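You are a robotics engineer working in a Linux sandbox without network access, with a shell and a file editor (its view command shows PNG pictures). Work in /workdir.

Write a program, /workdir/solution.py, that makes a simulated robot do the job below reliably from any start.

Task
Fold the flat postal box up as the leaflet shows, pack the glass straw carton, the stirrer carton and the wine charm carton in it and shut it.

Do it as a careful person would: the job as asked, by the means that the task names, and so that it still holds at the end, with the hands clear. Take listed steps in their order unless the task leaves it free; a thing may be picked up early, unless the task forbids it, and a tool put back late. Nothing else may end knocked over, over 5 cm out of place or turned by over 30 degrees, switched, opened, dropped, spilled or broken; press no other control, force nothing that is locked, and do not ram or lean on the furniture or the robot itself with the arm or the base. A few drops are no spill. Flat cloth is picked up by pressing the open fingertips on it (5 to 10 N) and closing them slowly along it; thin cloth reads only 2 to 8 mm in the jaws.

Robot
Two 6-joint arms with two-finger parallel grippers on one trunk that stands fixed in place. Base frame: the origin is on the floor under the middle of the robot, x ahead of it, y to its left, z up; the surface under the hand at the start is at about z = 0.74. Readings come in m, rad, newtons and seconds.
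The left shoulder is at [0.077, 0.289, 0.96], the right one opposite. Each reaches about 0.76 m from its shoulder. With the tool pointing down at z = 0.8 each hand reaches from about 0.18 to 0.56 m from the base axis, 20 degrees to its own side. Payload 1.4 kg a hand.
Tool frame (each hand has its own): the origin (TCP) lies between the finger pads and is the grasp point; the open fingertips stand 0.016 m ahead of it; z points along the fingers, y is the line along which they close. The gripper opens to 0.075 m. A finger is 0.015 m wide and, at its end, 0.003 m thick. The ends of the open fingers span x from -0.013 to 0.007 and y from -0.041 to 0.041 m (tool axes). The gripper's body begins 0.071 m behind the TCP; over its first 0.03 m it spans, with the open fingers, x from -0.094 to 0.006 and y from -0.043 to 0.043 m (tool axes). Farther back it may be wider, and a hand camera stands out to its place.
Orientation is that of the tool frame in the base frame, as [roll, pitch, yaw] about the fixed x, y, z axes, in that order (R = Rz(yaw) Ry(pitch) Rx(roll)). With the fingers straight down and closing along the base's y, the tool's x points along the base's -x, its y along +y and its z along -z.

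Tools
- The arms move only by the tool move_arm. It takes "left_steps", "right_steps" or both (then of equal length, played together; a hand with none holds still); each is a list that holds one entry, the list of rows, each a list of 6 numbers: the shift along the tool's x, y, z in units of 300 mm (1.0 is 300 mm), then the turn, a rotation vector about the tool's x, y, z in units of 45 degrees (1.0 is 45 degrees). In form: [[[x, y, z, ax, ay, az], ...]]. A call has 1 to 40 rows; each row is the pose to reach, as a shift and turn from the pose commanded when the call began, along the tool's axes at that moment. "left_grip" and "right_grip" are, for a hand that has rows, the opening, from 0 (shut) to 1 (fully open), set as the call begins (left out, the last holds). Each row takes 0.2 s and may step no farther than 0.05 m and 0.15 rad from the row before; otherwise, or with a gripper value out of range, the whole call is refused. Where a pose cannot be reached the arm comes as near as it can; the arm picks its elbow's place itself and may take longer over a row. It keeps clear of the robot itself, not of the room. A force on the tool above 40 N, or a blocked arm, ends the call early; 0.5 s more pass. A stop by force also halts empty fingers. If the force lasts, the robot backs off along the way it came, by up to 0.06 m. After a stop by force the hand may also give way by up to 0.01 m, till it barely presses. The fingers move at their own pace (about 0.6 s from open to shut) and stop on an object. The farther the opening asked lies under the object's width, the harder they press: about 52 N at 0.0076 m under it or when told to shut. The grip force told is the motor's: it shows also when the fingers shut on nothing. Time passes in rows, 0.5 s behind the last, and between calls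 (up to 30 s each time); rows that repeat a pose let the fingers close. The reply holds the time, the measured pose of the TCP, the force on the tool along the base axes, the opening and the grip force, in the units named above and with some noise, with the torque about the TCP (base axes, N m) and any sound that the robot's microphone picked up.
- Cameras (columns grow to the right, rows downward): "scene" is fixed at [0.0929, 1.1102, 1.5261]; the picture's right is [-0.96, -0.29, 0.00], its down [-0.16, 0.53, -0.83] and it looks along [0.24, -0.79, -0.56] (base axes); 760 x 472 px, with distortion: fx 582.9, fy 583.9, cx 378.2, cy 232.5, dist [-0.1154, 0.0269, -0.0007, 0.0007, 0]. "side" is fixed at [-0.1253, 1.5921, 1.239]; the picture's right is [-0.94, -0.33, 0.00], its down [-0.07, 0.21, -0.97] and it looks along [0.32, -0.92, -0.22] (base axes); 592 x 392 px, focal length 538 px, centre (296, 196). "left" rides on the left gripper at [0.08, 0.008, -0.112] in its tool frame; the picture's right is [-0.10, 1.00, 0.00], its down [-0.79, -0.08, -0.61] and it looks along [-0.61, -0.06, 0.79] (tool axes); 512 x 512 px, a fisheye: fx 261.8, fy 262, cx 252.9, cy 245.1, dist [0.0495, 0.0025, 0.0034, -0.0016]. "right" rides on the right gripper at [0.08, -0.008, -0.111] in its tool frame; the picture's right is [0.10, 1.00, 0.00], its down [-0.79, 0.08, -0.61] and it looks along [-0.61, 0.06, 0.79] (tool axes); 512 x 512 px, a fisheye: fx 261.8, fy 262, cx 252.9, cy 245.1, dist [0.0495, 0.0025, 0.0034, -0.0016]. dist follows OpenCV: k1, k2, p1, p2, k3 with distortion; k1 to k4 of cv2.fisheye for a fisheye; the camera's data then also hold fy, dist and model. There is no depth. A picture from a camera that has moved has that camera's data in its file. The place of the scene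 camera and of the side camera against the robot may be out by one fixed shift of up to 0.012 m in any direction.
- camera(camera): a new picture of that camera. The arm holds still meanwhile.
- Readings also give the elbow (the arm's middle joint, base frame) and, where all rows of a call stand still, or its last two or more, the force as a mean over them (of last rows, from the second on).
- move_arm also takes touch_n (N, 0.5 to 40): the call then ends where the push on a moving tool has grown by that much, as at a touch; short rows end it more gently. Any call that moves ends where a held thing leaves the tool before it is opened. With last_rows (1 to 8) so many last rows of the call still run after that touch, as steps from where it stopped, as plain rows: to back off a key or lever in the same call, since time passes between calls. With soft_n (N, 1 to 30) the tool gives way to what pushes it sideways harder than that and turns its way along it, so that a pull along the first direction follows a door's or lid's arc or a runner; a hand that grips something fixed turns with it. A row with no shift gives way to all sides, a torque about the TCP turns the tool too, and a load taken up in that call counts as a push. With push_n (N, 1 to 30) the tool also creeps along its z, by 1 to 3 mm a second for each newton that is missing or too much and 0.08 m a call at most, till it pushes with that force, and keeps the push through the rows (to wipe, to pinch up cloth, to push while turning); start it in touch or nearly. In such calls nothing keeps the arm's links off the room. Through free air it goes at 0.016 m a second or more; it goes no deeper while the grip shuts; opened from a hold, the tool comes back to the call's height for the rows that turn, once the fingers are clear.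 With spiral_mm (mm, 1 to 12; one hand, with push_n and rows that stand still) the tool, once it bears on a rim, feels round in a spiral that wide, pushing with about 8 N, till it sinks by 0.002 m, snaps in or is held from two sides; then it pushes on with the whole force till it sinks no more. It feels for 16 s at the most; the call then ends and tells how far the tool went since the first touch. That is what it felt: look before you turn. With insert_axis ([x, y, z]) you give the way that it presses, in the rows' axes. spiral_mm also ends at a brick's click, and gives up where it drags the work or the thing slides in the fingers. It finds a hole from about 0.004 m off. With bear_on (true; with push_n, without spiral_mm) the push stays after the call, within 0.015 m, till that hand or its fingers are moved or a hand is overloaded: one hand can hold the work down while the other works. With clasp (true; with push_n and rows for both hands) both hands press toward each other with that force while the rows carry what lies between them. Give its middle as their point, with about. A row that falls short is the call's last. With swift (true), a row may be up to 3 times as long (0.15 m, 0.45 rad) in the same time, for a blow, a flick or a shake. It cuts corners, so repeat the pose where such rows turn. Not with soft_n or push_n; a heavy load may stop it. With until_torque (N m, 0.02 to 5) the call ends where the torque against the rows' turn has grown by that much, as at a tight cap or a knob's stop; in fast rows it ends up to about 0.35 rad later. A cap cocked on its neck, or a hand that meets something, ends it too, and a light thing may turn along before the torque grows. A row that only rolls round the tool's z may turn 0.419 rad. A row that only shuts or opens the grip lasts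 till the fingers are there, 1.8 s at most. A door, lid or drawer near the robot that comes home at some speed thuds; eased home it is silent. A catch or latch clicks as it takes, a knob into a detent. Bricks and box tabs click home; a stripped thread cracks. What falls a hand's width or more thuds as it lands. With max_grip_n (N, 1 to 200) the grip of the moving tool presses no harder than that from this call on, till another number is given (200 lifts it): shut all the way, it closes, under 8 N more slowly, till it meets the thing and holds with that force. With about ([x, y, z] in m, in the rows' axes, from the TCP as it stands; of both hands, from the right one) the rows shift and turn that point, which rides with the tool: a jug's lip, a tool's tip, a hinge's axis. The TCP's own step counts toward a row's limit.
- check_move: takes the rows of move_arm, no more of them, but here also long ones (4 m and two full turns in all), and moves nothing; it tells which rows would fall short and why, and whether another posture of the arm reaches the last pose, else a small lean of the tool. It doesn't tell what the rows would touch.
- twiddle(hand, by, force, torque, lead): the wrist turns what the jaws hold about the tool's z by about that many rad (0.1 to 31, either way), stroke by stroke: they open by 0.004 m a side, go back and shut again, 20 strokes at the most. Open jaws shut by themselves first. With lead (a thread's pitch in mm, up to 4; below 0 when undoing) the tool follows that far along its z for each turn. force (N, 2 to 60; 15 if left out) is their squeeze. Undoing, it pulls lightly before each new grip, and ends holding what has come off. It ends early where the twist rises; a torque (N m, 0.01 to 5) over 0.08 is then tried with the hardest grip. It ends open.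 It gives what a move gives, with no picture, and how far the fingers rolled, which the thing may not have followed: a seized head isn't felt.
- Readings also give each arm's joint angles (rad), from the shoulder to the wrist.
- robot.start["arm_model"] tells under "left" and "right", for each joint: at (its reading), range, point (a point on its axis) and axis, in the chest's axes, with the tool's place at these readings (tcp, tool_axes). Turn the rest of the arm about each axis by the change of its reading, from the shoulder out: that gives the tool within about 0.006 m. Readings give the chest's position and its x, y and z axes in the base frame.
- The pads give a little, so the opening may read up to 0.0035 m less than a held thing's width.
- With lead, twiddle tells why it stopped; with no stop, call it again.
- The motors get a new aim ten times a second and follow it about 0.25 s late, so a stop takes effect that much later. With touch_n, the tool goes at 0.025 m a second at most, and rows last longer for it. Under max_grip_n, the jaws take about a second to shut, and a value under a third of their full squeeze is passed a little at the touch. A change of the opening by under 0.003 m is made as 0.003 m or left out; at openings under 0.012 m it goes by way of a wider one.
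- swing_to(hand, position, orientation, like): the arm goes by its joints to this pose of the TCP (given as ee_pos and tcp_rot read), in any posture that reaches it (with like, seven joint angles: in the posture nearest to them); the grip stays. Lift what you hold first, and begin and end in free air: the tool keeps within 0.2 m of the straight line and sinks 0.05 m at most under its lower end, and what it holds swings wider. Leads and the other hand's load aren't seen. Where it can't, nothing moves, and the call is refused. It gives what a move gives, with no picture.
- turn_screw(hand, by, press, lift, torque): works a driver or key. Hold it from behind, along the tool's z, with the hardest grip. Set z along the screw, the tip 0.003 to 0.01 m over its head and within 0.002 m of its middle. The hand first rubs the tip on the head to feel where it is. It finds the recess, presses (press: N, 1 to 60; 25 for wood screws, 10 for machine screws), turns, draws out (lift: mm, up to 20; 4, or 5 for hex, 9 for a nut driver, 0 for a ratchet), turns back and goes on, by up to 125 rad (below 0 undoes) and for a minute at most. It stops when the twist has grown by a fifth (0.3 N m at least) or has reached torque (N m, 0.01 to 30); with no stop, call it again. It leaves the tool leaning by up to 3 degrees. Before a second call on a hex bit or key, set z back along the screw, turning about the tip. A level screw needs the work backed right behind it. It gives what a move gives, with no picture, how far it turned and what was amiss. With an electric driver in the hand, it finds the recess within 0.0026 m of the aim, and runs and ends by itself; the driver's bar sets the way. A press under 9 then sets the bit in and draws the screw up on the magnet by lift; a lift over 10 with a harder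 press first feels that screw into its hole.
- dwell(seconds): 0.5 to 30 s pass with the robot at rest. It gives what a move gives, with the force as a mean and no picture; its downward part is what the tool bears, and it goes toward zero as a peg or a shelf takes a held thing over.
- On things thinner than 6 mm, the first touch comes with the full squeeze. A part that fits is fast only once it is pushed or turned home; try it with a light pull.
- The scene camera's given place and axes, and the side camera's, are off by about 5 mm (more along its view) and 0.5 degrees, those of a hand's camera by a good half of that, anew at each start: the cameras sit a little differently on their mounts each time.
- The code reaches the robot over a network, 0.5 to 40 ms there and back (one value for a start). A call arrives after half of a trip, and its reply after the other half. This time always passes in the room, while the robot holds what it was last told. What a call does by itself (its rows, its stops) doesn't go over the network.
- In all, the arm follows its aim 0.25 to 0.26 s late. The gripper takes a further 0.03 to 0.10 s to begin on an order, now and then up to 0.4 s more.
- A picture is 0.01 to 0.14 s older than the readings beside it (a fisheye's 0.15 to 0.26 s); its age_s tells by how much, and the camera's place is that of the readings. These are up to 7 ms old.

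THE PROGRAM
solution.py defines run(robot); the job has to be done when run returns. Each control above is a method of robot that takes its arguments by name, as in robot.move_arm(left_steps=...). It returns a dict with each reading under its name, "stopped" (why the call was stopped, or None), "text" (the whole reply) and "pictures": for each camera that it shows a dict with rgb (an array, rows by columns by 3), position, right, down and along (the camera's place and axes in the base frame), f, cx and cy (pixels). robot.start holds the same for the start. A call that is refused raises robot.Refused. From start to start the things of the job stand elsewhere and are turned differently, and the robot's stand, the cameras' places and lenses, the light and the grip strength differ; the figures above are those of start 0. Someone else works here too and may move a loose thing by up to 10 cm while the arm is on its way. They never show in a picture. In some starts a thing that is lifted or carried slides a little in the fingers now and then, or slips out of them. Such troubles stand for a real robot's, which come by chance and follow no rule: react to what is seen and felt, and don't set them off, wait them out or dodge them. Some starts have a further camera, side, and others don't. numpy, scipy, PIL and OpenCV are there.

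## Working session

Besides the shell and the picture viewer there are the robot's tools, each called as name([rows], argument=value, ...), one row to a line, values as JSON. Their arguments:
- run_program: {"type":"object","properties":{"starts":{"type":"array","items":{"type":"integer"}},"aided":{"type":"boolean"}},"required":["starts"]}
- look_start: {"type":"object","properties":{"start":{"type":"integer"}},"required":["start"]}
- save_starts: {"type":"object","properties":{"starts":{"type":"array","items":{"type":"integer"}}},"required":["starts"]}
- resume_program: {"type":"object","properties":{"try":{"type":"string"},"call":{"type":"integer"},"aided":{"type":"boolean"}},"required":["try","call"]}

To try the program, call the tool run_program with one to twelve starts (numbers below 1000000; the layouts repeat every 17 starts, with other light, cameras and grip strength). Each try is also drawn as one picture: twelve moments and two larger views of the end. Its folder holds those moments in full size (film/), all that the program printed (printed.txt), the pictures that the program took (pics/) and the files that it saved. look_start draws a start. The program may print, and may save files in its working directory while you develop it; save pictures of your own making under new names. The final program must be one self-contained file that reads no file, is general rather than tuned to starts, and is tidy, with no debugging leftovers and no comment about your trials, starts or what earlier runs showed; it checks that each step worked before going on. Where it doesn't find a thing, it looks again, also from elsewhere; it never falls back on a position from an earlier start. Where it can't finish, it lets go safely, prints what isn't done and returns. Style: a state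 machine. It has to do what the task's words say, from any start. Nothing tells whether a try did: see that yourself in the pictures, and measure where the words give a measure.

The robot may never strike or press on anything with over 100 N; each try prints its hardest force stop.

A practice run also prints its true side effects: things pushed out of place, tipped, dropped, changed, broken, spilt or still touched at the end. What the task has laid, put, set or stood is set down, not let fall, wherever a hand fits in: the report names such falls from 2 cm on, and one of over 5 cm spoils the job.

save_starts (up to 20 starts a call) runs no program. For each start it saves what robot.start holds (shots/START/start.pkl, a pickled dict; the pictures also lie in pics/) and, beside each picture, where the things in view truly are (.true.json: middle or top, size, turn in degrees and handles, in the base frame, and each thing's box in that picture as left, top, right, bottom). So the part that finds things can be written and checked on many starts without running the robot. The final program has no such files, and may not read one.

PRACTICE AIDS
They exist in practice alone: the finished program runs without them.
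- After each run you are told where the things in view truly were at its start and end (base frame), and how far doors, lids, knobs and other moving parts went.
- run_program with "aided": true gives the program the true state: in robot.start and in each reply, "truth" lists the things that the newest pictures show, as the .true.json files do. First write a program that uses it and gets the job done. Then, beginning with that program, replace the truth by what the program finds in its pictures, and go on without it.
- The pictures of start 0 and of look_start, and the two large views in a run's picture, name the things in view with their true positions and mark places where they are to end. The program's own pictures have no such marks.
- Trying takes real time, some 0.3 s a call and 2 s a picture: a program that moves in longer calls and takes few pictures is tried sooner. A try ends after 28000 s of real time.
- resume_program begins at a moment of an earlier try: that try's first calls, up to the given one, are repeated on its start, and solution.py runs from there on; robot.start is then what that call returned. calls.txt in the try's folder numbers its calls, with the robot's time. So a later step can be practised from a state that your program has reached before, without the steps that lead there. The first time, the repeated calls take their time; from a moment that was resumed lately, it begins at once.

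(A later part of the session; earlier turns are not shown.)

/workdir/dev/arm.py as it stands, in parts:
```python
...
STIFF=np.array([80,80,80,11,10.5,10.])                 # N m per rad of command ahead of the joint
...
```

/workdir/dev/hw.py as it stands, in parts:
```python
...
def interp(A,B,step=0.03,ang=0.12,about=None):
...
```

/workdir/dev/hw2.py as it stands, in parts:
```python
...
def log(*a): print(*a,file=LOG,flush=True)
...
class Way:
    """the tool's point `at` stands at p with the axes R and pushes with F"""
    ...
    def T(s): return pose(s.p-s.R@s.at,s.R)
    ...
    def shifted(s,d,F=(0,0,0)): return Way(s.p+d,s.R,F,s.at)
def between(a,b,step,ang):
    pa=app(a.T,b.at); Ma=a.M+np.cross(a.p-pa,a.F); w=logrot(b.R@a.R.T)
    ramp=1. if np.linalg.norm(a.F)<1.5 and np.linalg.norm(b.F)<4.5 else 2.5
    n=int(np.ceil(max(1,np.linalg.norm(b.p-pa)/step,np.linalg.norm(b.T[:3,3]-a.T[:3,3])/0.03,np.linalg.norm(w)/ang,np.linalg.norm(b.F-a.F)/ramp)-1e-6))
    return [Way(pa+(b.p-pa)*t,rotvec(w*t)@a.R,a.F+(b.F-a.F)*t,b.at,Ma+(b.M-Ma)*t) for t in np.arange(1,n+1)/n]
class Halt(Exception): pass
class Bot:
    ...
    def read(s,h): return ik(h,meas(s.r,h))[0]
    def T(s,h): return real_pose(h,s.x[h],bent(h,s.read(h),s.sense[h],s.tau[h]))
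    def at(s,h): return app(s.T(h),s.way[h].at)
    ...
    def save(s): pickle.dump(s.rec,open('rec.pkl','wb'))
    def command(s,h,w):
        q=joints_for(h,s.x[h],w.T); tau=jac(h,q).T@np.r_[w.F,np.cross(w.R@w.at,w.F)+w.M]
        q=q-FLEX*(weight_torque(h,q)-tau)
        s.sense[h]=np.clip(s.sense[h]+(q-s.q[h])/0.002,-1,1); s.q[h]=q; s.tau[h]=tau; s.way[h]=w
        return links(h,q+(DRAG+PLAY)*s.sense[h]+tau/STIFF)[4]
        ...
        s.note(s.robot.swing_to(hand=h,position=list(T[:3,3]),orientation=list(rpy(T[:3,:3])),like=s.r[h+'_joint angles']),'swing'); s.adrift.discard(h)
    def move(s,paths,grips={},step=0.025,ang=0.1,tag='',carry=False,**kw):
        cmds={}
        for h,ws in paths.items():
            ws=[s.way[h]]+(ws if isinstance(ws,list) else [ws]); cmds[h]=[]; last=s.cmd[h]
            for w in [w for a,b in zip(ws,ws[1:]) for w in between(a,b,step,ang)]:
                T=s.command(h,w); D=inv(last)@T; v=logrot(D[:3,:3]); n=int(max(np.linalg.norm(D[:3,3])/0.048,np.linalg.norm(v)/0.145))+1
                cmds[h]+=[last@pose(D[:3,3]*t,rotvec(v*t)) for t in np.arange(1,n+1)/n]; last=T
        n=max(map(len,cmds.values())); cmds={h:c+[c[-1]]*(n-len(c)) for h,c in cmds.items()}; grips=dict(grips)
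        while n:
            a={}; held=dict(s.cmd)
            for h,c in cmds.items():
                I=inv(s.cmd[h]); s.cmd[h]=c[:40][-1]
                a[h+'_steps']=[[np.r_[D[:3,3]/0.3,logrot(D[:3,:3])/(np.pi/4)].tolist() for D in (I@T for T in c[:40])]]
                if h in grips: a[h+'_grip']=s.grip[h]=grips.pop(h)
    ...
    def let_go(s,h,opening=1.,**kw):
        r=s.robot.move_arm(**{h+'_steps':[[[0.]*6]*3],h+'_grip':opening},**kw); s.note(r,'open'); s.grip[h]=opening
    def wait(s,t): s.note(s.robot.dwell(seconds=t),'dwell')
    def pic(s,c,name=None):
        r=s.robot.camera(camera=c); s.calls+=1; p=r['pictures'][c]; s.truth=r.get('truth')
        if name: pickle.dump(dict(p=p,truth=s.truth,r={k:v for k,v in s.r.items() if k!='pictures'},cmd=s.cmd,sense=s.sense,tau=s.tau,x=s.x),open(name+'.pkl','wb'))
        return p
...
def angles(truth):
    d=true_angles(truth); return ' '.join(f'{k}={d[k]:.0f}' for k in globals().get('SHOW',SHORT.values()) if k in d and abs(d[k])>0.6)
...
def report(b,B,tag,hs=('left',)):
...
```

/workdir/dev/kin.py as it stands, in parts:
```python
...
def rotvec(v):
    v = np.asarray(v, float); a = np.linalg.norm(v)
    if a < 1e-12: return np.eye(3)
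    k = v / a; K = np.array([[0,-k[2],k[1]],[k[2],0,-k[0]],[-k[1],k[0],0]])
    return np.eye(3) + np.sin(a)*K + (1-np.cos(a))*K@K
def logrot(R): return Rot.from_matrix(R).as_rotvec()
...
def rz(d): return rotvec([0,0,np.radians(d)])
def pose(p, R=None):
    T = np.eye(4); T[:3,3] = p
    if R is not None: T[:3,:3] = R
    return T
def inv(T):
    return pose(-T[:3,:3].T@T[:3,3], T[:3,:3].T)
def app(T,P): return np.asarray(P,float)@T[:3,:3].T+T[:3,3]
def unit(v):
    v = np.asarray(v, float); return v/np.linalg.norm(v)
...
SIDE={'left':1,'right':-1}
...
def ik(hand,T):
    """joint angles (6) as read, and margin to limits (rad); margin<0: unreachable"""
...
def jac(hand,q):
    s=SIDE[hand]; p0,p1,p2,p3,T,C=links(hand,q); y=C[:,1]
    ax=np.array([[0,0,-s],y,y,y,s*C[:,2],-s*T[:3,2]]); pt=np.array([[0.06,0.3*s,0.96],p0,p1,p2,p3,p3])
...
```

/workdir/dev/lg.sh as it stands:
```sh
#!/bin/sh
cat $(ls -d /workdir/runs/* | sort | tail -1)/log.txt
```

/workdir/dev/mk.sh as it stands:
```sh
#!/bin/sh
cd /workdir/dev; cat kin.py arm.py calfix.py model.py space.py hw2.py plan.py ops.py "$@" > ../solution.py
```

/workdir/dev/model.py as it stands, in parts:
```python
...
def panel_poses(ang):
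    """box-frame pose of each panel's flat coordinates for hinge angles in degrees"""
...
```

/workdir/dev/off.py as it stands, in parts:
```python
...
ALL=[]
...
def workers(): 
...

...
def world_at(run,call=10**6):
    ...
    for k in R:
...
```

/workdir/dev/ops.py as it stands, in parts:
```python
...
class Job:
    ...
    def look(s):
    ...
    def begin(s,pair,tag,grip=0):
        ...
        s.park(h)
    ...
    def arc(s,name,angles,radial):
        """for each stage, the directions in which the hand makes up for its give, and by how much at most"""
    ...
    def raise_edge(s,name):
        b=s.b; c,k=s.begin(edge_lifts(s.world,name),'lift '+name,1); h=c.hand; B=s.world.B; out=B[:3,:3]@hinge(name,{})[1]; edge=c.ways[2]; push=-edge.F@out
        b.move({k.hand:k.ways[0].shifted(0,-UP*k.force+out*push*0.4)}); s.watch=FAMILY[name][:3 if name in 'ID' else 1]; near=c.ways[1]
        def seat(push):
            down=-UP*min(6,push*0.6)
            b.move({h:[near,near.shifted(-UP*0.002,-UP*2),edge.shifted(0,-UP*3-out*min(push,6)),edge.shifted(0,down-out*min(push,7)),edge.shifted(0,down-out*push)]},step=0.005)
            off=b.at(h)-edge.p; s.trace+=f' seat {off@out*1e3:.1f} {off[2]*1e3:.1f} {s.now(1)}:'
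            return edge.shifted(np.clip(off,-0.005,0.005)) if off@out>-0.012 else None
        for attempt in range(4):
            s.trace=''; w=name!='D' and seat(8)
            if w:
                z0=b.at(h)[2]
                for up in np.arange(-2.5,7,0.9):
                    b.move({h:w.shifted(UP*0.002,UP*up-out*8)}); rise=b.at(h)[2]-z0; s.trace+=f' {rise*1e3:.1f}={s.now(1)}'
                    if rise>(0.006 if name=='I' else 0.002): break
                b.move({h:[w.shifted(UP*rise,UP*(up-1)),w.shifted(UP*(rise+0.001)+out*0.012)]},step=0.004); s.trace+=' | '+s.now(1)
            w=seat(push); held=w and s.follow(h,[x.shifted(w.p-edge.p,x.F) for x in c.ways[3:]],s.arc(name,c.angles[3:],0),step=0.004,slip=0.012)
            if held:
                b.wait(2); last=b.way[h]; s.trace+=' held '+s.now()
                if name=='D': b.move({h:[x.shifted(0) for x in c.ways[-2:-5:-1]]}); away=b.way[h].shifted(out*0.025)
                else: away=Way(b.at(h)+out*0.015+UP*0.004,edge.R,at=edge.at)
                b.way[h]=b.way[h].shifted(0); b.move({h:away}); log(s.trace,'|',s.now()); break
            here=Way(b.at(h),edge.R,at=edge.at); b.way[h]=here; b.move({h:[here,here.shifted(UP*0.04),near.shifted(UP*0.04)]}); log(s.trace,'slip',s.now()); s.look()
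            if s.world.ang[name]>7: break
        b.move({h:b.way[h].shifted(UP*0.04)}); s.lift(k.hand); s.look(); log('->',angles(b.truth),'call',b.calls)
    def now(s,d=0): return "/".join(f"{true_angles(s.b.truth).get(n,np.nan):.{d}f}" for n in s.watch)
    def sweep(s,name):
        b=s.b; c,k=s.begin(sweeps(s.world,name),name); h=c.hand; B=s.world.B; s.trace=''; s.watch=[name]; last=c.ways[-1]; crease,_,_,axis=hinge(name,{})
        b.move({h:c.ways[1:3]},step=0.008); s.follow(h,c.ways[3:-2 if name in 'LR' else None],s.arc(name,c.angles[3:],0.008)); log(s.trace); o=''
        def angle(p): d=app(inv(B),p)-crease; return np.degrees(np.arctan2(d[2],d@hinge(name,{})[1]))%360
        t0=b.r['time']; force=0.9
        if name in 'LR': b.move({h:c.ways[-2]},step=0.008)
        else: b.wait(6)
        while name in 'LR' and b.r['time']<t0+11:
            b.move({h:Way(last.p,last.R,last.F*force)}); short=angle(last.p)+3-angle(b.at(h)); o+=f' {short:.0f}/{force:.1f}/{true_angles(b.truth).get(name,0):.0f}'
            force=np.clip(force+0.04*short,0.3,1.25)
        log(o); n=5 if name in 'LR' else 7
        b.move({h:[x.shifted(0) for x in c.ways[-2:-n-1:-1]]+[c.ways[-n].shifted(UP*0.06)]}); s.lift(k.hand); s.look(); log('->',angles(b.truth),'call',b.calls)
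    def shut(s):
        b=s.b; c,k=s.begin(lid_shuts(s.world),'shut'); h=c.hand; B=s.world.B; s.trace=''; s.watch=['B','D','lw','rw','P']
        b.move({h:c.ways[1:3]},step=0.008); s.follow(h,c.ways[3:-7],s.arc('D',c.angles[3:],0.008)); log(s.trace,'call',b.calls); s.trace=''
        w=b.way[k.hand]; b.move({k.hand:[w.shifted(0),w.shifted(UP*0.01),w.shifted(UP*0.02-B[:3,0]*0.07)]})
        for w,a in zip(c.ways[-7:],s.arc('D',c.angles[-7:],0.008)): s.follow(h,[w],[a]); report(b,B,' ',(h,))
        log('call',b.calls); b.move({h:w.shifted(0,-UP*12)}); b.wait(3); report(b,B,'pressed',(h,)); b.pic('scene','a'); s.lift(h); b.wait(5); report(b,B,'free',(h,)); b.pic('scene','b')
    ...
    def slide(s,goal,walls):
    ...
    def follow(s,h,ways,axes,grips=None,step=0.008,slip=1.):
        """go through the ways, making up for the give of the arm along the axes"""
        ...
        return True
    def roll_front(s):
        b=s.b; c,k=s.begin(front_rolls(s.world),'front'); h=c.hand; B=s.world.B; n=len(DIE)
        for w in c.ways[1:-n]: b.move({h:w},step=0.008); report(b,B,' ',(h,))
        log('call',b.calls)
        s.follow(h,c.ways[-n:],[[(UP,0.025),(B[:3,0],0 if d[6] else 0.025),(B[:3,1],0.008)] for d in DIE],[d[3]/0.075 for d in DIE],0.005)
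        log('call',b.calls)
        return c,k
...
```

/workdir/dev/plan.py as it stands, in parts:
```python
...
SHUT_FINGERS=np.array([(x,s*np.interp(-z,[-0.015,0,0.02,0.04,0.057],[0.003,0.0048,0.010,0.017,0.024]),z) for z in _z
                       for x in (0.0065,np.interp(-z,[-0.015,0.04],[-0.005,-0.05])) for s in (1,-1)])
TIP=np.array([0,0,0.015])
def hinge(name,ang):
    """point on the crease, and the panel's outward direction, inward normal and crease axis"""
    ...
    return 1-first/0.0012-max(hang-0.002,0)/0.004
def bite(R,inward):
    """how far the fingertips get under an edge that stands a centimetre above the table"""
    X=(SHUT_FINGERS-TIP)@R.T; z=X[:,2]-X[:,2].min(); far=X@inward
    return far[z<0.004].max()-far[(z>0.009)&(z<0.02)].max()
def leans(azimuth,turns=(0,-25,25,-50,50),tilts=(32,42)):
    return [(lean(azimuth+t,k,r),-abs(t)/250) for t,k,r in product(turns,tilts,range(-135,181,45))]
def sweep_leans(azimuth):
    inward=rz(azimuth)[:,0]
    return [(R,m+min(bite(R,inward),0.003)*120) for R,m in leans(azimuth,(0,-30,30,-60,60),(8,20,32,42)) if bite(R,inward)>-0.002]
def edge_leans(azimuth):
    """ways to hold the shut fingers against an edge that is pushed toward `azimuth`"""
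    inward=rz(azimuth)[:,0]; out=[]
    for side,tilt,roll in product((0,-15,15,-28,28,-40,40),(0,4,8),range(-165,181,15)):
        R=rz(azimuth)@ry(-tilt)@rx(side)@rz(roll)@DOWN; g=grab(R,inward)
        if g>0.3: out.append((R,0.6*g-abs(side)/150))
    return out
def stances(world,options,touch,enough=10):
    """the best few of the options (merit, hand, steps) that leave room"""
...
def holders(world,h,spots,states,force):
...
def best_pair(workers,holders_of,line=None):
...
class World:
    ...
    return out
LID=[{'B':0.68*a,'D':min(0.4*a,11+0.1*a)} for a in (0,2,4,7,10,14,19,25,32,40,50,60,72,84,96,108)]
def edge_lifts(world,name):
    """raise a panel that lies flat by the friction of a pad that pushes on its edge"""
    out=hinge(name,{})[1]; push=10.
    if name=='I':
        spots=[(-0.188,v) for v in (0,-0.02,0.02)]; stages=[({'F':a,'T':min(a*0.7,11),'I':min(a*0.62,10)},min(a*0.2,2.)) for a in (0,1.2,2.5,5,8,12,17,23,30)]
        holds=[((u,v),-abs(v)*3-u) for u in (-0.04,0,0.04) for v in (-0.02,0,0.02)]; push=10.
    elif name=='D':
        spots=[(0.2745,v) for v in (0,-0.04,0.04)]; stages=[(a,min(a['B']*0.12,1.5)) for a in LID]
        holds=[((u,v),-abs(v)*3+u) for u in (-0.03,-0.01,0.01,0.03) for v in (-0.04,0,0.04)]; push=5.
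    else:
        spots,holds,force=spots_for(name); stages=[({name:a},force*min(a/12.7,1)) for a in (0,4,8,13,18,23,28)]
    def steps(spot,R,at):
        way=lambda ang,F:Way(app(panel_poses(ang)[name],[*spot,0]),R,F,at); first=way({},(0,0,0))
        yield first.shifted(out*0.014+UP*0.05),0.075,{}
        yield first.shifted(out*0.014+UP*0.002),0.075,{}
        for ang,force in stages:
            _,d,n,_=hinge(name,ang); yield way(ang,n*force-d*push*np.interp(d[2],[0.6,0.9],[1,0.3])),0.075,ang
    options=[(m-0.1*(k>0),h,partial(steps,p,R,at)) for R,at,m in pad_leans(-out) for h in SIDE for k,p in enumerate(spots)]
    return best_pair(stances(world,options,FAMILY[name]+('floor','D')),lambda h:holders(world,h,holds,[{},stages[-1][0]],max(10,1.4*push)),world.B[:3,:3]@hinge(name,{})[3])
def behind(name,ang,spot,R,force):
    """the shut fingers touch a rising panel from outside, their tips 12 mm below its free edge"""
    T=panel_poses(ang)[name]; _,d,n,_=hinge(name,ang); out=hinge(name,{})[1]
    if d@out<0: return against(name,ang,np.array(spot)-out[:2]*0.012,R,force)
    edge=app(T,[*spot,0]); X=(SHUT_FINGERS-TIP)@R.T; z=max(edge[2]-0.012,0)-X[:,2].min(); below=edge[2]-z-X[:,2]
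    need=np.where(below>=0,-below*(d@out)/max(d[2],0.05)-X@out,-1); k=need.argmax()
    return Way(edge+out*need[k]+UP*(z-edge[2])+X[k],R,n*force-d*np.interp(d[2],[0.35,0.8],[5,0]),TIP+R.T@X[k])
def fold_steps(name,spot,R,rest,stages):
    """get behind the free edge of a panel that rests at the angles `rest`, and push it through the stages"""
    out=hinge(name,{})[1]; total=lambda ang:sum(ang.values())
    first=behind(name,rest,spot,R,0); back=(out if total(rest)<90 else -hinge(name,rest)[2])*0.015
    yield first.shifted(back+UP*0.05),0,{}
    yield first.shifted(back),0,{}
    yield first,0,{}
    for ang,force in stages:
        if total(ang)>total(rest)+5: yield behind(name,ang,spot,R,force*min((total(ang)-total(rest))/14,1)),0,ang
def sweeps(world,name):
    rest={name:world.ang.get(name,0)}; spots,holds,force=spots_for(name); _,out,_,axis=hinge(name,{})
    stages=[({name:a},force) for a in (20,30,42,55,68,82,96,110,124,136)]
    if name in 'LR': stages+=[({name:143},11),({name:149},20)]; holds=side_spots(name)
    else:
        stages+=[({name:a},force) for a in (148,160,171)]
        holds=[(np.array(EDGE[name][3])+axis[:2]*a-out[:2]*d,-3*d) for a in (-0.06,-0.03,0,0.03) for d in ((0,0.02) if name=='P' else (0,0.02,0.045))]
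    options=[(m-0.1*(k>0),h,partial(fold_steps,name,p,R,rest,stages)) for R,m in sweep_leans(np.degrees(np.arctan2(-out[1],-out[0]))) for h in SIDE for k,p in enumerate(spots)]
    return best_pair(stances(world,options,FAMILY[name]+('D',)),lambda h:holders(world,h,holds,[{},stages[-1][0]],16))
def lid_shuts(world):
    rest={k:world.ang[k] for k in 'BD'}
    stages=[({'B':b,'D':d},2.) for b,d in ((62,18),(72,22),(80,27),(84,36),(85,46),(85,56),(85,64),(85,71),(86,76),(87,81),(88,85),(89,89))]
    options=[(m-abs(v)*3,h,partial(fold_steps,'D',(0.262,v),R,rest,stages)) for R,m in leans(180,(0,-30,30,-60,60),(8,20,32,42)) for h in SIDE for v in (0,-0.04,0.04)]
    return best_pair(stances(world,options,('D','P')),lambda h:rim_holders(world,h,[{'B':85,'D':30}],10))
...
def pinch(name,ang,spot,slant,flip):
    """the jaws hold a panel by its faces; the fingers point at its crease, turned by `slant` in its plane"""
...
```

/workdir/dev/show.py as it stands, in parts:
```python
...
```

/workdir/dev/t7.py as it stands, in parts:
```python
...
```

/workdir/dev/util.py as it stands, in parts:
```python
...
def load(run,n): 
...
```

```bash
cd /workdir/dev; python3 - <<'EOF'
s=open('hw2.py').read()
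s=s.replace("""def between(a,b,step,ang):
    pa=app(a.T,b.at); Ma=a.M+np.cross(a.p-pa,a.F); w=logrot(b.R@a.R.T)
""","""def mix(a,b,t):
    pa=app(a.T,b.at); Ma=a.M+np.cross(a.p-pa,a.F)
    return Way(pa+(b.p-pa)*t,rotvec(logrot(b.R@a.R.T)*t)@a.R,a.F+(b.F-a.F)*t,b.at,Ma+(b.M-Ma)*t)
def between(a,b,step,ang):
    pa=app(a.T,b.at); w=logrot(b.R@a.R.T)
""")
s=s.replace("    return [Way(pa+(b.p-pa)*t,rotvec(w*t)@a.R,a.F+(b.F-a.F)*t,b.at,Ma+(b.M-Ma)*t) for t in np.arange(1,n+1)/n]","    return [mix(a,b,t) for t in np.arange(1,n+1)/n]")
s=s.replace("    def command(s,h,w):","    def command(s,h,w,sense=None):")
s=s.replace("s.sense[h]=np.clip(s.sense[h]+(q-s.q[h])/0.002,-1,1);","s.sense[h]=np.clip(s.sense[h]+((q-s.q[h])/0.002 if sense is None else sense),-1,1);")
s=s.replace("carry=False,**kw):","carry=False,sense=None,**kw):").replace("T=s.command(h,w); D=inv(last)","T=s.command(h,w,sense); D=inv(last)")
open('hw2.py','w').write(s)
s=open('ops.py').read()
s=s.replace("    def roll_front(s):","""    def turn(s,h,ways,normals,step=0.006,keep=0.6,most=8.):
        \"\"\"push a panel along the ways, in steps from where the hand has got to, with as much force as it takes\"\"\"
        b=s.b; length=np.r_[0,np.cumsum([np.linalg.norm(c.p-app(a.T,c.at)) for a,c in zip(ways,ways[1:])])]; end=length[-1]
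        def path(x):
            k=np.interp(x,length,np.arange(len(ways))); i=min(int(k),len(ways)-2)
            return mix(ways[i],ways[i+1],k-i),unit(normals[i]+(normals[i+1]-normals[i])*(k-i))
        aim,extra,off=0.,0.,np.zeros(3)
        for k in range(int(end/step*1.6)+12):
            w,n=path(aim); (w0,_),(w1,_)=path(min(aim,end-0.002)-0.004),path(aim+0.002); t=unit(w1.p-app(w0.T,w1.at))
            sense=(ik(h,w1.T)[0]-ik(h,w0.T)[0])/0.002 if k else None
            b.move({h:Way(w.p+off,w.R,w.F+n*extra,w.at,w.M)},sense=sense,step=step*1.5); e=b.at(h)-w.p; lag=-e@t; aside=e+lag*t
            s.trace+=f' {s.now()}({-lag*1e3:.0f},{np.linalg.norm(aside)*1e3:.0f};{extra:.1f})'
            if np.linalg.norm(aside)>0.016 or lag<-0.025: return False
            if aim==end and lag<0.003: return True
            J=jac(h,b.read(h))[:3]; stiffness=max(200,1/((n@J)**2/STIFF).sum())
            if k: extra=np.clip(extra+0.6*stiffness*lag,-3,most)
            off=aside*keep; aim=min(max(aim-lag,0)+step,end)
        return False
    def normals(s,name,angles): return [s.world.B[:3,:3]@hinge(name,a)[2] for a in angles]
    def roll_front(s):""")
s=s.replace("s.follow(h,[x.shifted(w.p-edge.p,x.F) for x in c.ways[3:]],s.arc(name,c.angles[3:],0),step=0.004,slip=0.012)","s.turn(h,[x.shifted(w.p-edge.p,x.F) for x in c.ways[2:]],s.normals(name,c.angles[2:]),0.008 if name=='D' else 0.004,0.9)")
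s=s.replace("""b.move({h:c.ways[1:3]},step=0.008); s.follow(h,c.ways[3:-2 if name in 'LR' else None],s.arc(name,c.angles[3:],0.008)); log(s.trace); o=''""",
"""b.move({h:c.ways[1:3]},step=0.008); ok=s.turn(h,c.ways[2:-2 if name in 'LR' else None],s.normals(name,c.angles[2:])); log(s.trace,ok); o=''""")
s=s.replace("""                if name=='D': b.move({h:[x.shifted(0) for x in c.ways[-2:-5:-1]]}); away=b.way[h].shifted(out*0.025)
                else: away=Way(b.at(h)+out*0.015+UP*0.004,edge.R,at=edge.at)
""","""                away=Way(b.at(h)+out*0.02+UP*0.004,edge.R,at=edge.at)
""")
open('ops.py','w').write(s)
s=open('plan.py').read()
s=s.replace("    yield first,0,{}\n    for ang,force in stages:","    yield first.shifted(0,-hinge(name,rest)[1]*np.interp(hinge(name,rest)[1][2],[0.35,0.8],[4,0])),0,rest\n    for ang,force in stages:")
s=s.replace("for a in (0,2,4,7,10,14,19,25,32,40,50,60,72,84,96,108)]","for a in (0,2,4,7,10,14,19,25,32,40)]").replace("push=5.","push=4.")
open('plan.py','w').write(s)
EOF
cat > e1.py <<'EOF'
START='0'; RESUME=(49,455); SHOW=('T','B','D','lw','rw','P')
def experiment(b):
    j=Job(b); j.look(); w=j.world; w.ang['rf']=90
    j.sweep('lw')
    j.slide(pose([0.44,0.10,TABLE],rz(100)),'LR')
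    j.raise_edge('D')
EOF
./mk.sh e1.py
```

```text
(no output)
```

resume_program(try="049_start0", call=455, aided=true)

```text
start 0: the program ran to its end; ended at 936 s after 48 calls; force stops 0; side effects: none; picture: runs/050_start0/film.png
truly, at the start (base frame, m): flat postal box middle [0.393, 0.166, 0.741], turned -92.0 degrees; glass straw carton middle [0.25, -0.158, 0.753], turned 71.0 degrees; flat postal box inside top [0.395, 0.166, 0.743], turned -92.0 degrees; stirrer carton middle [0.319, -0.185, 0.753], turned 68.0 degrees; wine charm carton middle [0.387, -0.213, 0.754], turned 65.0 degrees; white order tray middle [0.319, -0.185, 0.746], turned 68.0 degrees; flat postal box front wall middle [0.29, 0.169, 0.741], turned to -0.0 degrees (shut 90.0, open 0.0); flat postal box wall top middle [0.26, 0.17, 0.741], turned to -0.0 degrees (shut 90.0, open 0.0); flat postal box right front ear middle [0.287, 0.041, 0.741], turned to -0.0 degrees (shut 90.0, open 0.0); flat postal box inner wall middle [0.231, 0.171, 0.741], turned to 0.0 degrees (shut 90.0, open 0.0); flat postal box right side middle [0.39, 0.038, 0.741], turned to 0.0 degrees (shut 90.0, open 0.0); flat postal box left front ear middle [0.295, 0.297, 0.741], turned to -0.0 degrees (shut 90.0, open 0.0); flat postal box back wall middle [0.497, 0.162, 0.741], turned to -0.0 degrees (shut 90.0, open 0.0); flat postal box left side middle [0.397, 0.294, 0.741], turned to 0.0 degrees (shut 90.0, open 0.0); flat postal box right back ear middle [0.492, 0.035, 0.741], turned to 0.0 degrees (shut 90.0, open 0.0); flat postal box left back ear middle [0.5, 0.29, 0.741], turned to 0.0 degrees (shut 90.0, open 0.0)
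truly, at the end (base frame, m): flat postal box middle [0.443, 0.102, 0.741], turned 11.0 degrees; glass straw carton middle [0.25, -0.158, 0.753], turned 71.0 degrees; flat postal box inside top [0.443, 0.103, 0.743], turned 11.0 degrees; stirrer carton middle [0.319, -0.185, 0.753], turned 68.0 degrees; wine charm carton middle [0.387, -0.213, 0.754], turned 65.0 degrees; flat postal box wall top middle [0.456, 0.029, 0.795], turned to 80.2 degrees (shut 90.0, open 0.0); flat postal box inner wall middle [0.456, 0.033, 0.77], turned to 99.0 degrees (shut 90.0, open 0.0); flat postal box front wall middle [0.457, 0.026, 0.768], turned to 89.5 degrees (shut 90.0, open 0.0); flat postal box left front ear middle [0.385, 0.016, 0.769], turned to 89.6 degrees (shut 90.0, open 0.0); flat postal box left side middle [0.343, 0.083, 0.768], turned to 88.8 degrees (shut 90.0, open 0.0); flat postal box right side middle [0.543, 0.12, 0.768], turned to 88.8 degrees (shut 90.0, open 0.0); flat postal box left back ear middle [0.356, 0.166, 0.769], turned to 78.5 degrees (shut 90.0, open 0.0); flat postal box lid flap middle [0.395, 0.359, 0.787], turned to 102.6 degrees (shut 90.0, open 0.0); flat postal box right back ear middle [0.5, 0.194, 0.769], turned to 76.2 degrees (shut 90.0, open 0.0); flat postal box back wall middle [0.424, 0.203, 0.741], turned to -0.0 degrees (shut 90.0, open 0.0); flat postal box lid middle [0.406, 0.298, 0.754], turned to 10.1 degrees (shut 90.0, open 0.0)
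truly, parts that move: flat postal box front wall turns from 90 (shut) to 0 (open) degrees: -0 at the start, -0 to 89.5 on the way, 89.5 at the end; flat postal box wall top turns from 90 (shut) to 0 (open) degrees: -0 at the start, -0 to 80.6 on the way, 80.2 at the end; flat postal box right front ear turns from 90 (shut) to 0 (open) degrees: -0 at the start, -0 to -0 on the way, -0 at the end; flat postal box inner wall turns from 90 (shut) to 0 (open) degrees: 0 at the start, 0 to 99 on the way, 99 at the end; flat postal box right side turns from 90 (shut) to 0 (open) degrees: 0 at the start, 0 to 88.8 on the way, 88.8 at the end; flat postal box left front ear turns from 90 (shut) to 0 (open) degrees: -0 at the start, -0 to 89.6 on the way, 89.6 at the end; flat postal box back wall turns from 90 (shut) to 0 (open) degrees: -0 at the start, -0.1 to 12.9 on the way, -0 at the end; flat postal box left side turns from 90 (shut) to 0 (open) degrees: 0 at the start, 0 to 88.9 on the way, 88.8 at the end
```

```bash
cd /workdir/dev; ./lg.sh
```

```text
lw right score 1.5 rooms 17 28 37 F 16 z [ 0.3346 -0.5795 -0.7431] hold [ 0.158 -0.02   0.001]
(sync right 0.7s)
(sync left 0.8s)
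 10(-0,6;0.0) 14(-3,5;0.0) 13(29,17;0.3) False

-> T=80 lw=13 rw=100 P=103 call 468
slide left 0.8 27
slid t=898 | l (21 102 82) e(0 -1 -1) F(-1 -0 -0) g34 | box 1 -3 1 1 0 T=80 lw=13
call 475
lift D left score 1.9 rooms 36 20 95 F 10 z [-0.0698 -0.     -0.9976] hold [-0.03   0.     0.001]
 seat -0.3 -0.8 nan/-0.0/102.9: nan/-0/103(0,1;0.0) nan/1/103(-2,1;0.0) nan/2/103(-0,1;0.7) nan/4/103(-2,2;0.7) nan/5/103(-0,2;1.4) nan/6/103(1,2;1.4) nan/8/103(1,2;1.2) nan/10/103(2,2;0.9) nan/10/103(0,2;0.4) nan/12/103(-1,2;0.3) nan/13/103(-1,2;0.5) nan/15/103(0,3;0.7) nan/18/103(1,3;0.6) nan/22/103(1,4;0.5) nan/25/103(0,5;0.3) nan/28/103(-0,5;0.3) 13/33/103(-0,7;0.3) 12/36/103(0,8;0.4) held 12/36/103 | 0/10/103
-> T=80 D=10 P=103 call 503
calls 503
```

```bash
cd /workdir/dev; python3 t7.py 50 463 468 right lw; python3 - <<'EOF'
from off import *
for run,call,h in ((49,437,'left'),(50,465,'right')):
    R=pickle.load(open(f'/workdir/runs/{run:03d}_start0/rec.pkl','rb')); B=world_at(run,call).B
    for k in R:
        if k['call']==call: print(B[:3,:3].T@k['way'][h]['R'],k['way'][h]['at'],app(inv(B),k['way'][h]['p']))
EOF
cat > e1.py <<'EOF'
START='0'; RESUME=(49,455); SHOW=('T','B','D','lw','rw','P')
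def experiment(b):
    j=Job(b); j.look(); w=j.world; w.ang['rf']=90
    c,k=j.begin(sweeps(w,'lw'),'lw'); h=c.hand
    b.move({h:c.ways[1:3]},step=0.008); b.pic('right','a'); b.pic('left','b'); b.pic('scene','c'); report(b,w.B,'',(h,))
EOF
./mk.sh e1.py
```

```text
463 aim  39.8  11.0 at  45.4 205.0  10.5 Fw  -3.9  -0.9 Fm  -8.0   0.5  -6.5 rd -13.0   0.3  -6.0 tilt  34.7 9.5
464 aim  42.6  16.7 at  45.0 204.8  15.1 Fw  -5.4   1.1 Fm  -6.2  -0.1   0.7 rd  -3.3   2.1   4.8 tilt  34.8 14.4
465 aim  41.5  20.5 at  14.7 198.1  43.5 Fw  -5.4   2.1 Fm  -3.6   0.3   1.0 rd   1.1   0.7   3.7 tilt  40.1 12.6
466 aim  41.5  20.5 at   0.4 196.2  59.3 Fw  -5.4   2.1 Fm  -0.3   0.5   0.9 rd   1.4   0.8   3.0 tilt  43.8 12.6
467 aim   0.3  94.7 at   3.3 199.3  92.3 Fw   0.0   0.0 Fm   3.0   0.0   4.4 rd  -0.3  -0.7   4.9 tilt  35.2 12.6
468 aim   0.3  94.7 at   3.5 199.7  92.2 Fw   0.0   0.0 Fm   3.1  -0.0   4.6 rd   0.6   0.1   3.1 tilt  35.1 12.6
[[ 1.     -0.0018  0.0011]
 [-0.0021 -0.848   0.5299]
 [-0.     -0.5299 -0.848 ]] [-0.013  -0.0042  0.0053] [ 0.2048 -0.1348  0.0206]
[[-0.8751  0.3497  0.3345]
 [ 0.1016  0.8086 -0.5795]
 [-0.4731 -0.4731 -0.7431]] [-0.0071 -0.0033  0.0124] [0.2044 0.139  0.0205]
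```

resume_program(try="049_start0", call=455, aided=true)

```text
start 0: the program ran to its end; ended at 865 s after 10 calls; force stops 0; side effects: postal box lid is still touched; postal box left dust is still touched; picture: runs/051_start0/film.png
truly, at the start (base frame, m): flat postal box middle [0.393, 0.166, 0.741], turned -92.0 degrees; glass straw carton middle [0.25, -0.158, 0.753], turned 71.0 degrees; flat postal box inside top [0.395, 0.166, 0.743], turned -92.0 degrees; stirrer carton middle [0.319, -0.185, 0.753], turned 68.0 degrees; wine charm carton middle [0.387, -0.213, 0.754], turned 65.0 degrees; white order tray middle [0.319, -0.185, 0.746], turned 68.0 degrees; flat postal box front wall middle [0.29, 0.169, 0.741], turned to -0.0 degrees (shut 90.0, open 0.0); flat postal box wall top middle [0.26, 0.17, 0.741], turned to -0.0 degrees (shut 90.0, open 0.0); flat postal box right front ear middle [0.287, 0.041, 0.741], turned to -0.0 degrees (shut 90.0, open 0.0); flat postal box inner wall middle [0.231, 0.171, 0.741], turned to 0.0 degrees (shut 90.0, open 0.0); flat postal box right side middle [0.39, 0.038, 0.741], turned to 0.0 degrees (shut 90.0, open 0.0); flat postal box left front ear middle [0.295, 0.297, 0.741], turned to -0.0 degrees (shut 90.0, open 0.0); flat postal box back wall middle [0.497, 0.162, 0.741], turned to -0.0 degrees (shut 90.0, open 0.0); flat postal box left side middle [0.397, 0.294, 0.741], turned to 0.0 degrees (shut 90.0, open 0.0); flat postal box right back ear middle [0.492, 0.035, 0.741], turned to 0.0 degrees (shut 90.0, open 0.0); flat postal box left back ear middle [0.5, 0.29, 0.741], turned to 0.0 degrees (shut 90.0, open 0.0)
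truly, at the end (base frame, m): flat postal box middle [0.512, 0.144, 0.742], turned 68.0 degrees; glass straw carton middle [0.25, -0.158, 0.753], turned 71.0 degrees; flat postal box inside top [0.511, 0.145, 0.743], turned 68.0 degrees; stirrer carton middle [0.319, -0.185, 0.753], turned 68.0 degrees; wine charm carton middle [0.387, -0.213, 0.754], turned 65.0 degrees; flat postal box left lid wing middle [0.279, 0.111, 0.745], turned to 9.6 degrees (shut 90.0, open 0.0); flat postal box lid middle [0.325, 0.218, 0.741], turned to 0.1 degrees (shut 90.0, open 0.0); flat postal box back wall middle [0.416, 0.182, 0.741], turned to -0.1 degrees (shut 90.0, open 0.0); flat postal box right lid wing middle [0.357, 0.306, 0.761], turned to 100.5 degrees (shut 90.0, open 0.0); flat postal box right back ear middle [0.465, 0.242, 0.769], turned to 76.2 degrees (shut 90.0, open 0.0); flat postal box lid flap middle [0.264, 0.243, 0.763], turned to 102.9 degrees (shut 90.0, open 0.0); flat postal box left back ear middle [0.412, 0.105, 0.769], turned to 78.6 degrees (shut 90.0, open 0.0); flat postal box right side middle [0.55, 0.239, 0.768], turned to 88.8 degrees (shut 90.0, open 0.0); flat postal box left side middle [0.475, 0.049, 0.768], turned to 88.8 degrees (shut 90.0, open 0.0); flat postal box inner wall middle [0.577, 0.118, 0.77], turned to 98.9 degrees (shut 90.0, open 0.0); flat postal box wall top middle [0.581, 0.117, 0.795], turned to 80.2 degrees (shut 90.0, open 0.0)
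truly, parts that move: flat postal box front wall turns from 90 (shut) to 0 (open) degrees: -0 at the start, -0 to -0 on the way, -0 at the end; flat postal box wall top turns from 90 (shut) to 0 (open) degrees: -0 at the start, -0 to 80.3 on the way, 80.2 at the end; flat postal box right front ear turns from 90 (shut) to 0 (open) degrees: -0 at the start, -0 to -0 on the way, -0 at the end; flat postal box inner wall turns from 90 (shut) to 0 (open) degrees: 0 at the start, 0 to 98.9 on the way, 98.9 at the end; flat postal box right side turns from 90 (shut) to 0 (open) degrees: 0 at the start, 0 to 88.8 on the way, 88.8 at the end; flat postal box left front ear turns from 90 (shut) to 0 (open) degrees: -0 at the start, -0 to 89.6 on the way, 89.6 at the end; flat postal box back wall turns from 90 (shut) to 0 (open) degrees: -0 at the start, -0.1 to -0 on the way, -0.1 at the end; flat postal box left side turns from 90 (shut) to 0 (open) degrees: 0 at the start, 0 to 88.8 on the way, 88.8 at the end
```

```bash
cd /workdir/dev; ./lg.sh; python3 show.py - 512 2 a b
```

```text
lw right score 1.5 rooms 17 28 37 F 16 z [ 0.3346 -0.5795 -0.7431] hold [ 0.158 -0.02   0.001]
(sync right 0.7s)
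(sync left 0.8s)
 t=865 | r (204 142 8) e(1 6 -0) F(0 -6 -3) g0 | box 0 0 2 -0 0 T=80 lw=10 rw=100 P=103
calls 465
```

View /workdir/v/a.png

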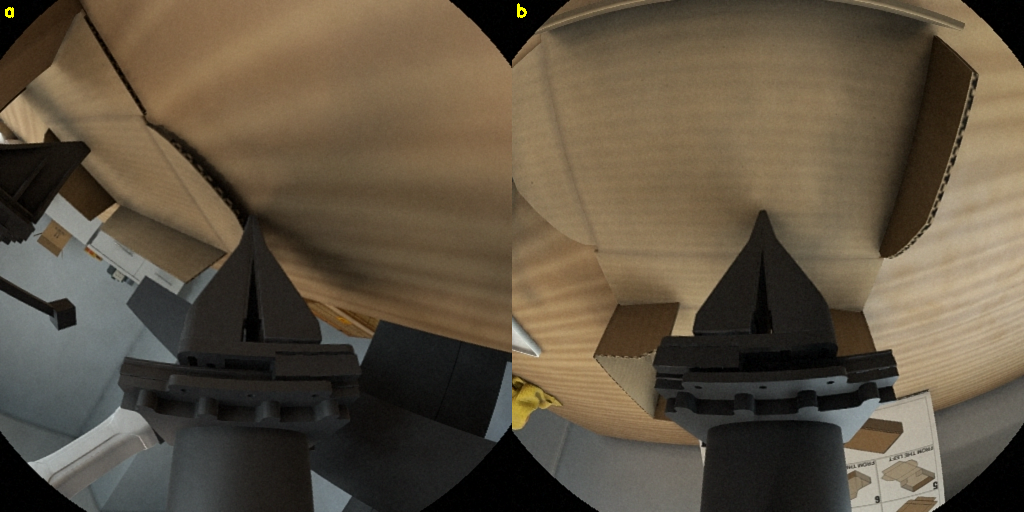

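```bash
cd /workdir/dev; python3 - <<'EOF'
s=open('plan.py').read()
a=s.index("def bite(R,inward):"); b=s.index("def leans(")
s=s[:a]+'''def bite(R,inward,gap):
    """how far the fingertips get under an edge that stands `gap` above the table"""
    X=(SHUT_FINGERS-TIP)@R.T; z=X[:,2]-X[:,2].min(); far=X@inward
    return far[z<max(gap-0.005,0.001)].max()-far[(z>gap-0.001)&(z<gap+0.008)].max()
'''+s[b:]
a=s.index("def sweep_leans("); b=s.index("def edge_leans(")
s=s[:a]+'''def sweep_leans(azimuth,gap):
    options=[(R,m,bite(R,rz(azimuth)[:,0],min(gap,0.016))) for R,m in leans(azimuth,(0,-30,30,-60,60),(8,20,32,42))]
    return [(R,m+min(b,0.004)*100) for R,m,b in options if b>0.0005]
'''+s[b:]
s=s.replace("sweep_leans(np.degrees(np.arctan2(-out[1],-out[0])))","sweep_leans(np.degrees(np.arctan2(-out[1],-out[0])),app(panel_poses(rest)[name],[*spots[0],0])[2])")
s=s.replace("z=max(edge[2]-0.012,0)-X[:,2].min()","z=max(edge[2]-0.016,0)-X[:,2].min()")
s=s.replace("for a in (0,4,8,13,18,23,28)]","for a in (0,6,13,22,30,38,46)]")
s=s.replace("def lid_shuts(world):",'''def lid_raises(world):
    """take the lid by a wing and stand the back wall up"""
    def steps(name,flip,lead,lag,top):
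        s=1 if name=='lw' else -1; rest=world.ang.get('B',0); spot=(0.196,s*0.128); ang=dict(world.ang)
        first=pinch(name,ang,spot,s*lead,flip); yield first.shifted(-first.R[:,2]*0.045),0.03,{}
        yield first,0.03,{}
        for t in np.linspace(0,1,8):
            ang={name:ang[name],'B':rest+(top-rest)*t,'D':max(world.ang.get('D',0)*(1-t),min(50*t,7))}; w=pinch(name,ang,spot,s*(lead+(lag-lead)*t),flip); _,d,n,_=hinge('B',ang)
            yield w.shifted(0,n*min(20*t,3)+d*1.5),0.003,ang
        ang={**ang,'B':top*0.62,'D':0}; last=pinch(name,ang,spot,s*(lead+lag)/2,flip); yield last,0.026,ang
        yield last.shifted(-last.R[:,2]*0.045),0.026,ang
    options=[((top-86)/30-abs(lead-lag)/100,h,partial(steps,name,flip,lead,lag,top)) for h in SIDE for name in ('lw','rw') for flip in (1,-1)
             for top in (86,70,55) for lead in (0,-25) for lag in (-10,-25,-40,-55)]
    spots=[((u,v),-abs(v)*3) for u in (-0.03,0) for v in (-0.05,0,0.05)]
    return best_pair(stances(world,options,('lw','rw')),lambda h:holders(world,h,spots,[{},{'B':86,'D':7}],12))
def lid_shuts(world):''')
open('plan.py','w').write(s)
s=open('ops.py').read()
a=s.index("        for attempt in range(4):"); b=s.index("        b.move({h:b.way[h].shifted(UP*0.04)}); s.lift(k.hand); s.look()")
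s=s[:a]+'''        def prime():
            w=seat(8); z0=b.at(h)[2]
            if not w: return
            for up in np.arange(-2.5,7,0.9):
                b.move({h:w.shifted(UP*0.002,UP*up-out*8)}); rise=b.at(h)[2]-z0; s.trace+=f' {rise*1e3:.1f}={s.now(1)}'
                if rise>(0.006 if name=='I' else 0.002): break
            b.move({h:[w.shifted(UP*rise,UP*(up-1)),w.shifted(UP*(rise+0.001)+out*0.012)]},step=0.004); s.trace+=' | '+s.now(1)
        def lift(first,last):
            w=seat(push); ways=c.ways[2+first:last]; d=w and w.p-ways[0].p
            held=w and s.turn(h,[ways[0].shifted(d,edge.F)]+[x.shifted(d,x.F) for x in ways[1:]],s.normals(name,c.angles[2+first:last]),0.004,0.9)
            if held: b.wait(2); s.trace+=' held '+s.now()
            here=Way(b.at(h),edge.R,at=edge.at); b.way[h]=b.way[h].shifted(0) if held else here
            b.move({h:[here.shifted(out*0.02+UP*0.004)] if held else [here,here.shifted(UP*0.04),near.shifted(UP*0.04)]})
            log(s.trace,'|' if held else 'slip',s.now()); s.trace=''
            return held
        for attempt in range(4):
            s.trace=''; s.look()
            if s.world.ang[name]>16: break
            if s.world.ang[name]<4:
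                prime()
                if not lift(0,6): continue
            if lift(1,None): break
'''+s[b:]
s=s.replace("    def shut(s):",'''    def raise_lid(s):
        b=s.b; c,k=s.begin(lid_raises(s.world),'lid',0.4); h=c.hand; s.trace=''; s.watch=['B','D','lw','rw','lb','rb']
        b.move({h:c.ways[1]},step=0.012); b.let_go(h,0.); ok=s.turn(h,c.ways[2:-2],s.normals('B',c.angles[2:-2]),0.015,0.8,4); log(s.trace,ok)
        b.wait(6); b.move({h:c.ways[-2]},step=0.012); b.let_go(h,0.35); b.move({h:c.ways[-1]}); s.lift(k.hand); s.look(); log('->',angles(b.truth),'call',b.calls)
    def shut(s):''')
open('ops.py','w').write(s)
EOF
cat > t12.py <<'EOF'
from off import *
import sys,time
w0=world_at(49,455); w0.ang.update(rf=90,lw=100)
for x,y,a in eval(sys.argv[1]):
    o=f'{x} {y} {a}:'; t=time.time()
    w=World(pose([x,y,TABLE],rz(a)),w0.ang,w0.things)
    p,s=lid_raises(w); o+=f' | lid {p[0].hand[0] if p else "-"} {s:.1f} {p[0].angles[-3]["B"] if p else 0} {workers() if s<0 else ""}'; ALL.clear()
    w.ang.update(B=52,D=2)
    p,s=lid_shuts(w); o+=f' | shut {p[0].hand[0] if p else "-"} {s:.1f} {workers() if s<0 else ""}'; ALL.clear()
    print(o,f'{time.time()-t:.0f}s',flush=True)
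EOF
python3 t12.py "[(0.44,0.10,100),(0.51,0.14,158),(0.42,0.12,45),(0.36,0.15,0),(0.45,0.14,135),(0.4,0.14,90)]"
```

```text
0.44 0.1 100: | lid l -0.1 55.0 l19/D10:b2 l19/D10:b3 l19/P9:b36 l19/P9:b36 r-106/ik0:Jreach r-106/ik0:Jreach r-106/ik0:Jreach r-106/ik0:Jreach | shut l 1.6  4s
0.51 0.14 158: | lid l -0.5 55.0 l19/P9:b36 l18/P9:b34 l18/P9:b34 l-2/ik9:J4 r-22/ik11:J4 r-29/ik11:Jreach r-37/ik9:Jreach r-39/ik11:Jreach | shut l 0.9  3s
0.42 0.12 45: | lid l 0.2 86.0  | shut l 1.5  2s
0.36 0.15 0: | lid - -99.0 0 l-32/ik0:Jreach l-32/ik0:Jreach l-32/ik0:Jreach l-32/ik0:Jreach r-91/ik0:Jreach r-91/ik0:Jreach r-91/ik0:Jreach r-91/ik0:Jreach | shut - -99.0 l-36/ik0:Jreach l-40/ik0:Jreach l-40/ik14:J6 l-42/ik0:Jreach r-108/ik0:Jreach r-111/ik0:Jreach r-115/ik0:Jreach r-116/ik0:Jreach 12s
0.45 0.14 135: | lid l 0.2 55.0  | shut l 1.6  1s
0.4 0.14 90: | lid l -4.8 86.0 l20/D10:b3 l19/D10:b2 l19/D10:b3 l19/P9:b36 r-143/ik0:Jreach r-143/ik0:Jreach r-143/ik0:Jreach r-143/ik0:Jreach | shut l 1.6  3s
```

```bash
cd /workdir/dev; cat > e1.py <<'EOF'
START='0'; RESUME=(49,455); SHOW=('T','B','D','lw','rw','P')
def experiment(b):
    j=Job(b); j.look(); w=j.world; w.ang['rf']=90
    j.raise_edge('lw')
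    j.sweep('lw')
    if w.ang['lw']<90: return
    j.slide(pose([0.42,0.12,TABLE],rz(60)),'LR')
    j.raise_lid()
EOF
./mk.sh e1.py
```

```text
(no output)
```

resume_program(try="049_start0", call=455, aided=true)

```text
start 0: the program ran to its end; ended at 979 s after 67 calls; force stops 0; side effects: none; picture: runs/052_start0/film.png
truly, at the start (base frame, m): flat postal box middle [0.393, 0.166, 0.741], turned -92.0 degrees; glass straw carton middle [0.25, -0.158, 0.753], turned 71.0 degrees; flat postal box inside top [0.395, 0.166, 0.743], turned -92.0 degrees; stirrer carton middle [0.319, -0.185, 0.753], turned 68.0 degrees; wine charm carton middle [0.387, -0.213, 0.754], turned 65.0 degrees; white order tray middle [0.319, -0.185, 0.746], turned 68.0 degrees; flat postal box front wall middle [0.29, 0.169, 0.741], turned to -0.0 degrees (shut 90.0, open 0.0); flat postal box wall top middle [0.26, 0.17, 0.741], turned to -0.0 degrees (shut 90.0, open 0.0); flat postal box right front ear middle [0.287, 0.041, 0.741], turned to -0.0 degrees (shut 90.0, open 0.0); flat postal box inner wall middle [0.231, 0.171, 0.741], turned to 0.0 degrees (shut 90.0, open 0.0); flat postal box right side middle [0.39, 0.038, 0.741], turned to 0.0 degrees (shut 90.0, open 0.0); flat postal box left front ear middle [0.295, 0.297, 0.741], turned to -0.0 degrees (shut 90.0, open 0.0); flat postal box back wall middle [0.497, 0.162, 0.741], turned to -0.0 degrees (shut 90.0, open 0.0); flat postal box left side middle [0.397, 0.294, 0.741], turned to 0.0 degrees (shut 90.0, open 0.0); flat postal box right back ear middle [0.492, 0.035, 0.741], turned to 0.0 degrees (shut 90.0, open 0.0); flat postal box left back ear middle [0.5, 0.29, 0.741],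 turned to 0.0 degrees (shut 90.0, open 0.0)
truly, at the end (base frame, m): flat postal box middle [0.419, 0.117, 0.741], turned -32.0 degrees; glass straw carton middle [0.25, -0.158, 0.753], turned 71.0 degrees; flat postal box inside top [0.42, 0.118, 0.743], turned -32.0 degrees; stirrer carton middle [0.319, -0.185, 0.753], turned 68.0 degrees; wine charm carton middle [0.387, -0.213, 0.754], turned 65.0 degrees; flat postal box wall top middle [0.379, 0.055, 0.795], turned to 79.9 degrees (shut 90.0, open 0.0); flat postal box left side middle [0.332, 0.172, 0.768], turned to 88.5 degrees (shut 90.0, open 0.0); flat postal box inner wall middle [0.381, 0.058, 0.77], turned to 99.2 degrees (shut 90.0, open 0.0); flat postal box front wall middle [0.378, 0.052, 0.768], turned to 89.6 degrees (shut 90.0, open 0.0); flat postal box left back ear middle [0.399, 0.223, 0.769], turned to 79.4 degrees (shut 90.0, open 0.0); flat postal box right back ear middle [0.523, 0.145, 0.769], turned to 77.2 degrees (shut 90.0, open 0.0); flat postal box right lid wing middle [0.606, 0.238, 0.773], turned to 98.7 degrees (shut 90.0, open 0.0); flat postal box back wall middle [0.474, 0.204, 0.744], turned to 5.2 degrees (shut 90.0, open 0.0); flat postal box right side middle [0.505, 0.062, 0.768], turned to 88.6 degrees (shut 90.0, open 0.0); flat postal box lid middle [0.526, 0.287, 0.753], turned to -0.0 degrees (shut 90.0, open 0.0); flat postal box lid flap middle [0.56, 0.341, 0.78], turned to 102.5 degrees (shut 90.0, open 0.0)
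truly, parts that move: flat postal box front wall turns from 90 (shut) to 0 (open) degrees: -0 at the start, -0 to 89.6 on the way, 89.6 at the end; flat postal box wall top turns from 90 (shut) to 0 (open) degrees: -0 at the start, -0 to 80.3 on the way, 79.9 at the end; flat postal box right front ear turns from 90 (shut) to 0 (open) degrees: -0 at the start, -0 to -0 on the way, -0 at the end; flat postal box inner wall turns from 90 (shut) to 0 (open) degrees: 0 at the start, 0 to 99.2 on the way, 99.2 at the end; flat postal box right side turns from 90 (shut) to 0 (open) degrees: 0 at the start, 0 to 88.8 on the way, 88.6 at the end; flat postal box left front ear turns from 90 (shut) to 0 (open) degrees: -0 at the start, -0 to -0 on the way, -0 at the end; flat postal box back wall turns from 90 (shut) to 0 (open) degrees: -0 at the start, -0.2 to 21.8 on the way, 5.2 at the end; flat postal box left side turns from 90 (shut) to 0 (open) degrees: 0 at the start, 0 to 88.9 on the way, 88.5 at the end
```

```bash
cd /workdir/dev; ./lg.sh
```

```text
lift lw right score 0.6 rooms 29 5 7 F 14 z [ 0.1736 -0.0687 -0.9824] hold [ 0.2   -0.02   0.001]
(sync right 0.7s)
(sync left 0.8s)
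 seat -0.6 1.3 12.4: 13(-0,0;0.0) 25(5,1;0.0) 36(5,3;-0.7) 67(15,12;-1.2) 81(10,25;-3.0) slip 41
-> T=80 lw=41 rw=100 P=103 call 471
lw right score 2.0 rooms 14 39 20 F 16 z [ 0.3346 -0.5795 -0.7431] hold [0.218 0.    0.001]
 41(-1,3;0.0) 56(4,4;0.0) 69(3,4;-0.5) 75(-2,4;-0.9) 81(-2,4;-0.7) 88(-1,5;-0.4) 97(-1,5;-0.2) 104(-1,6;-0.1) 113(-1,6;0.2) 123(-0,7;0.6) 134(-0,7;0.7) 147(1,8;0.8) 163(2,9;0.4) 172(-0,9;-0.0) 172(-2,8;-0.0) True

-> T=80 lw=102 rw=100 P=103 call 495
slide left 0.8 21
slid t=939 | l (22 104 83) e(0 0 -0) F(-0 -0 -1) g34 | box 3 -1 2 1 0 T=80 lw=102 P=103
call 502
lid left score 0.2 rooms 13 5 10 F 12 z [ 0.     -0.1805 -0.9836] hold [-0.03   0.05   0.001]
 0/-0/102/100/78/76(2,2;0.0) 4/3/102/101/78/76(-2,1;0.0) 10/2/102/100/78/76(-3,2;0.3) 15/1/102/100/78/76(-5,2;0.6) 16/2/102/100/78/76(-3,4;1.3) 17/2/102/100/78/77(-4,6;1.7) 18/2/102/99/78/77(-2,11;2.2) 18/3/102/99/78/77(-2,15;2.5) 19/3/102/98/78/78(-1,21;2.7) False
-> T=80 B=5 lw=102 rw=99 P=102 call 522
calls 522
```

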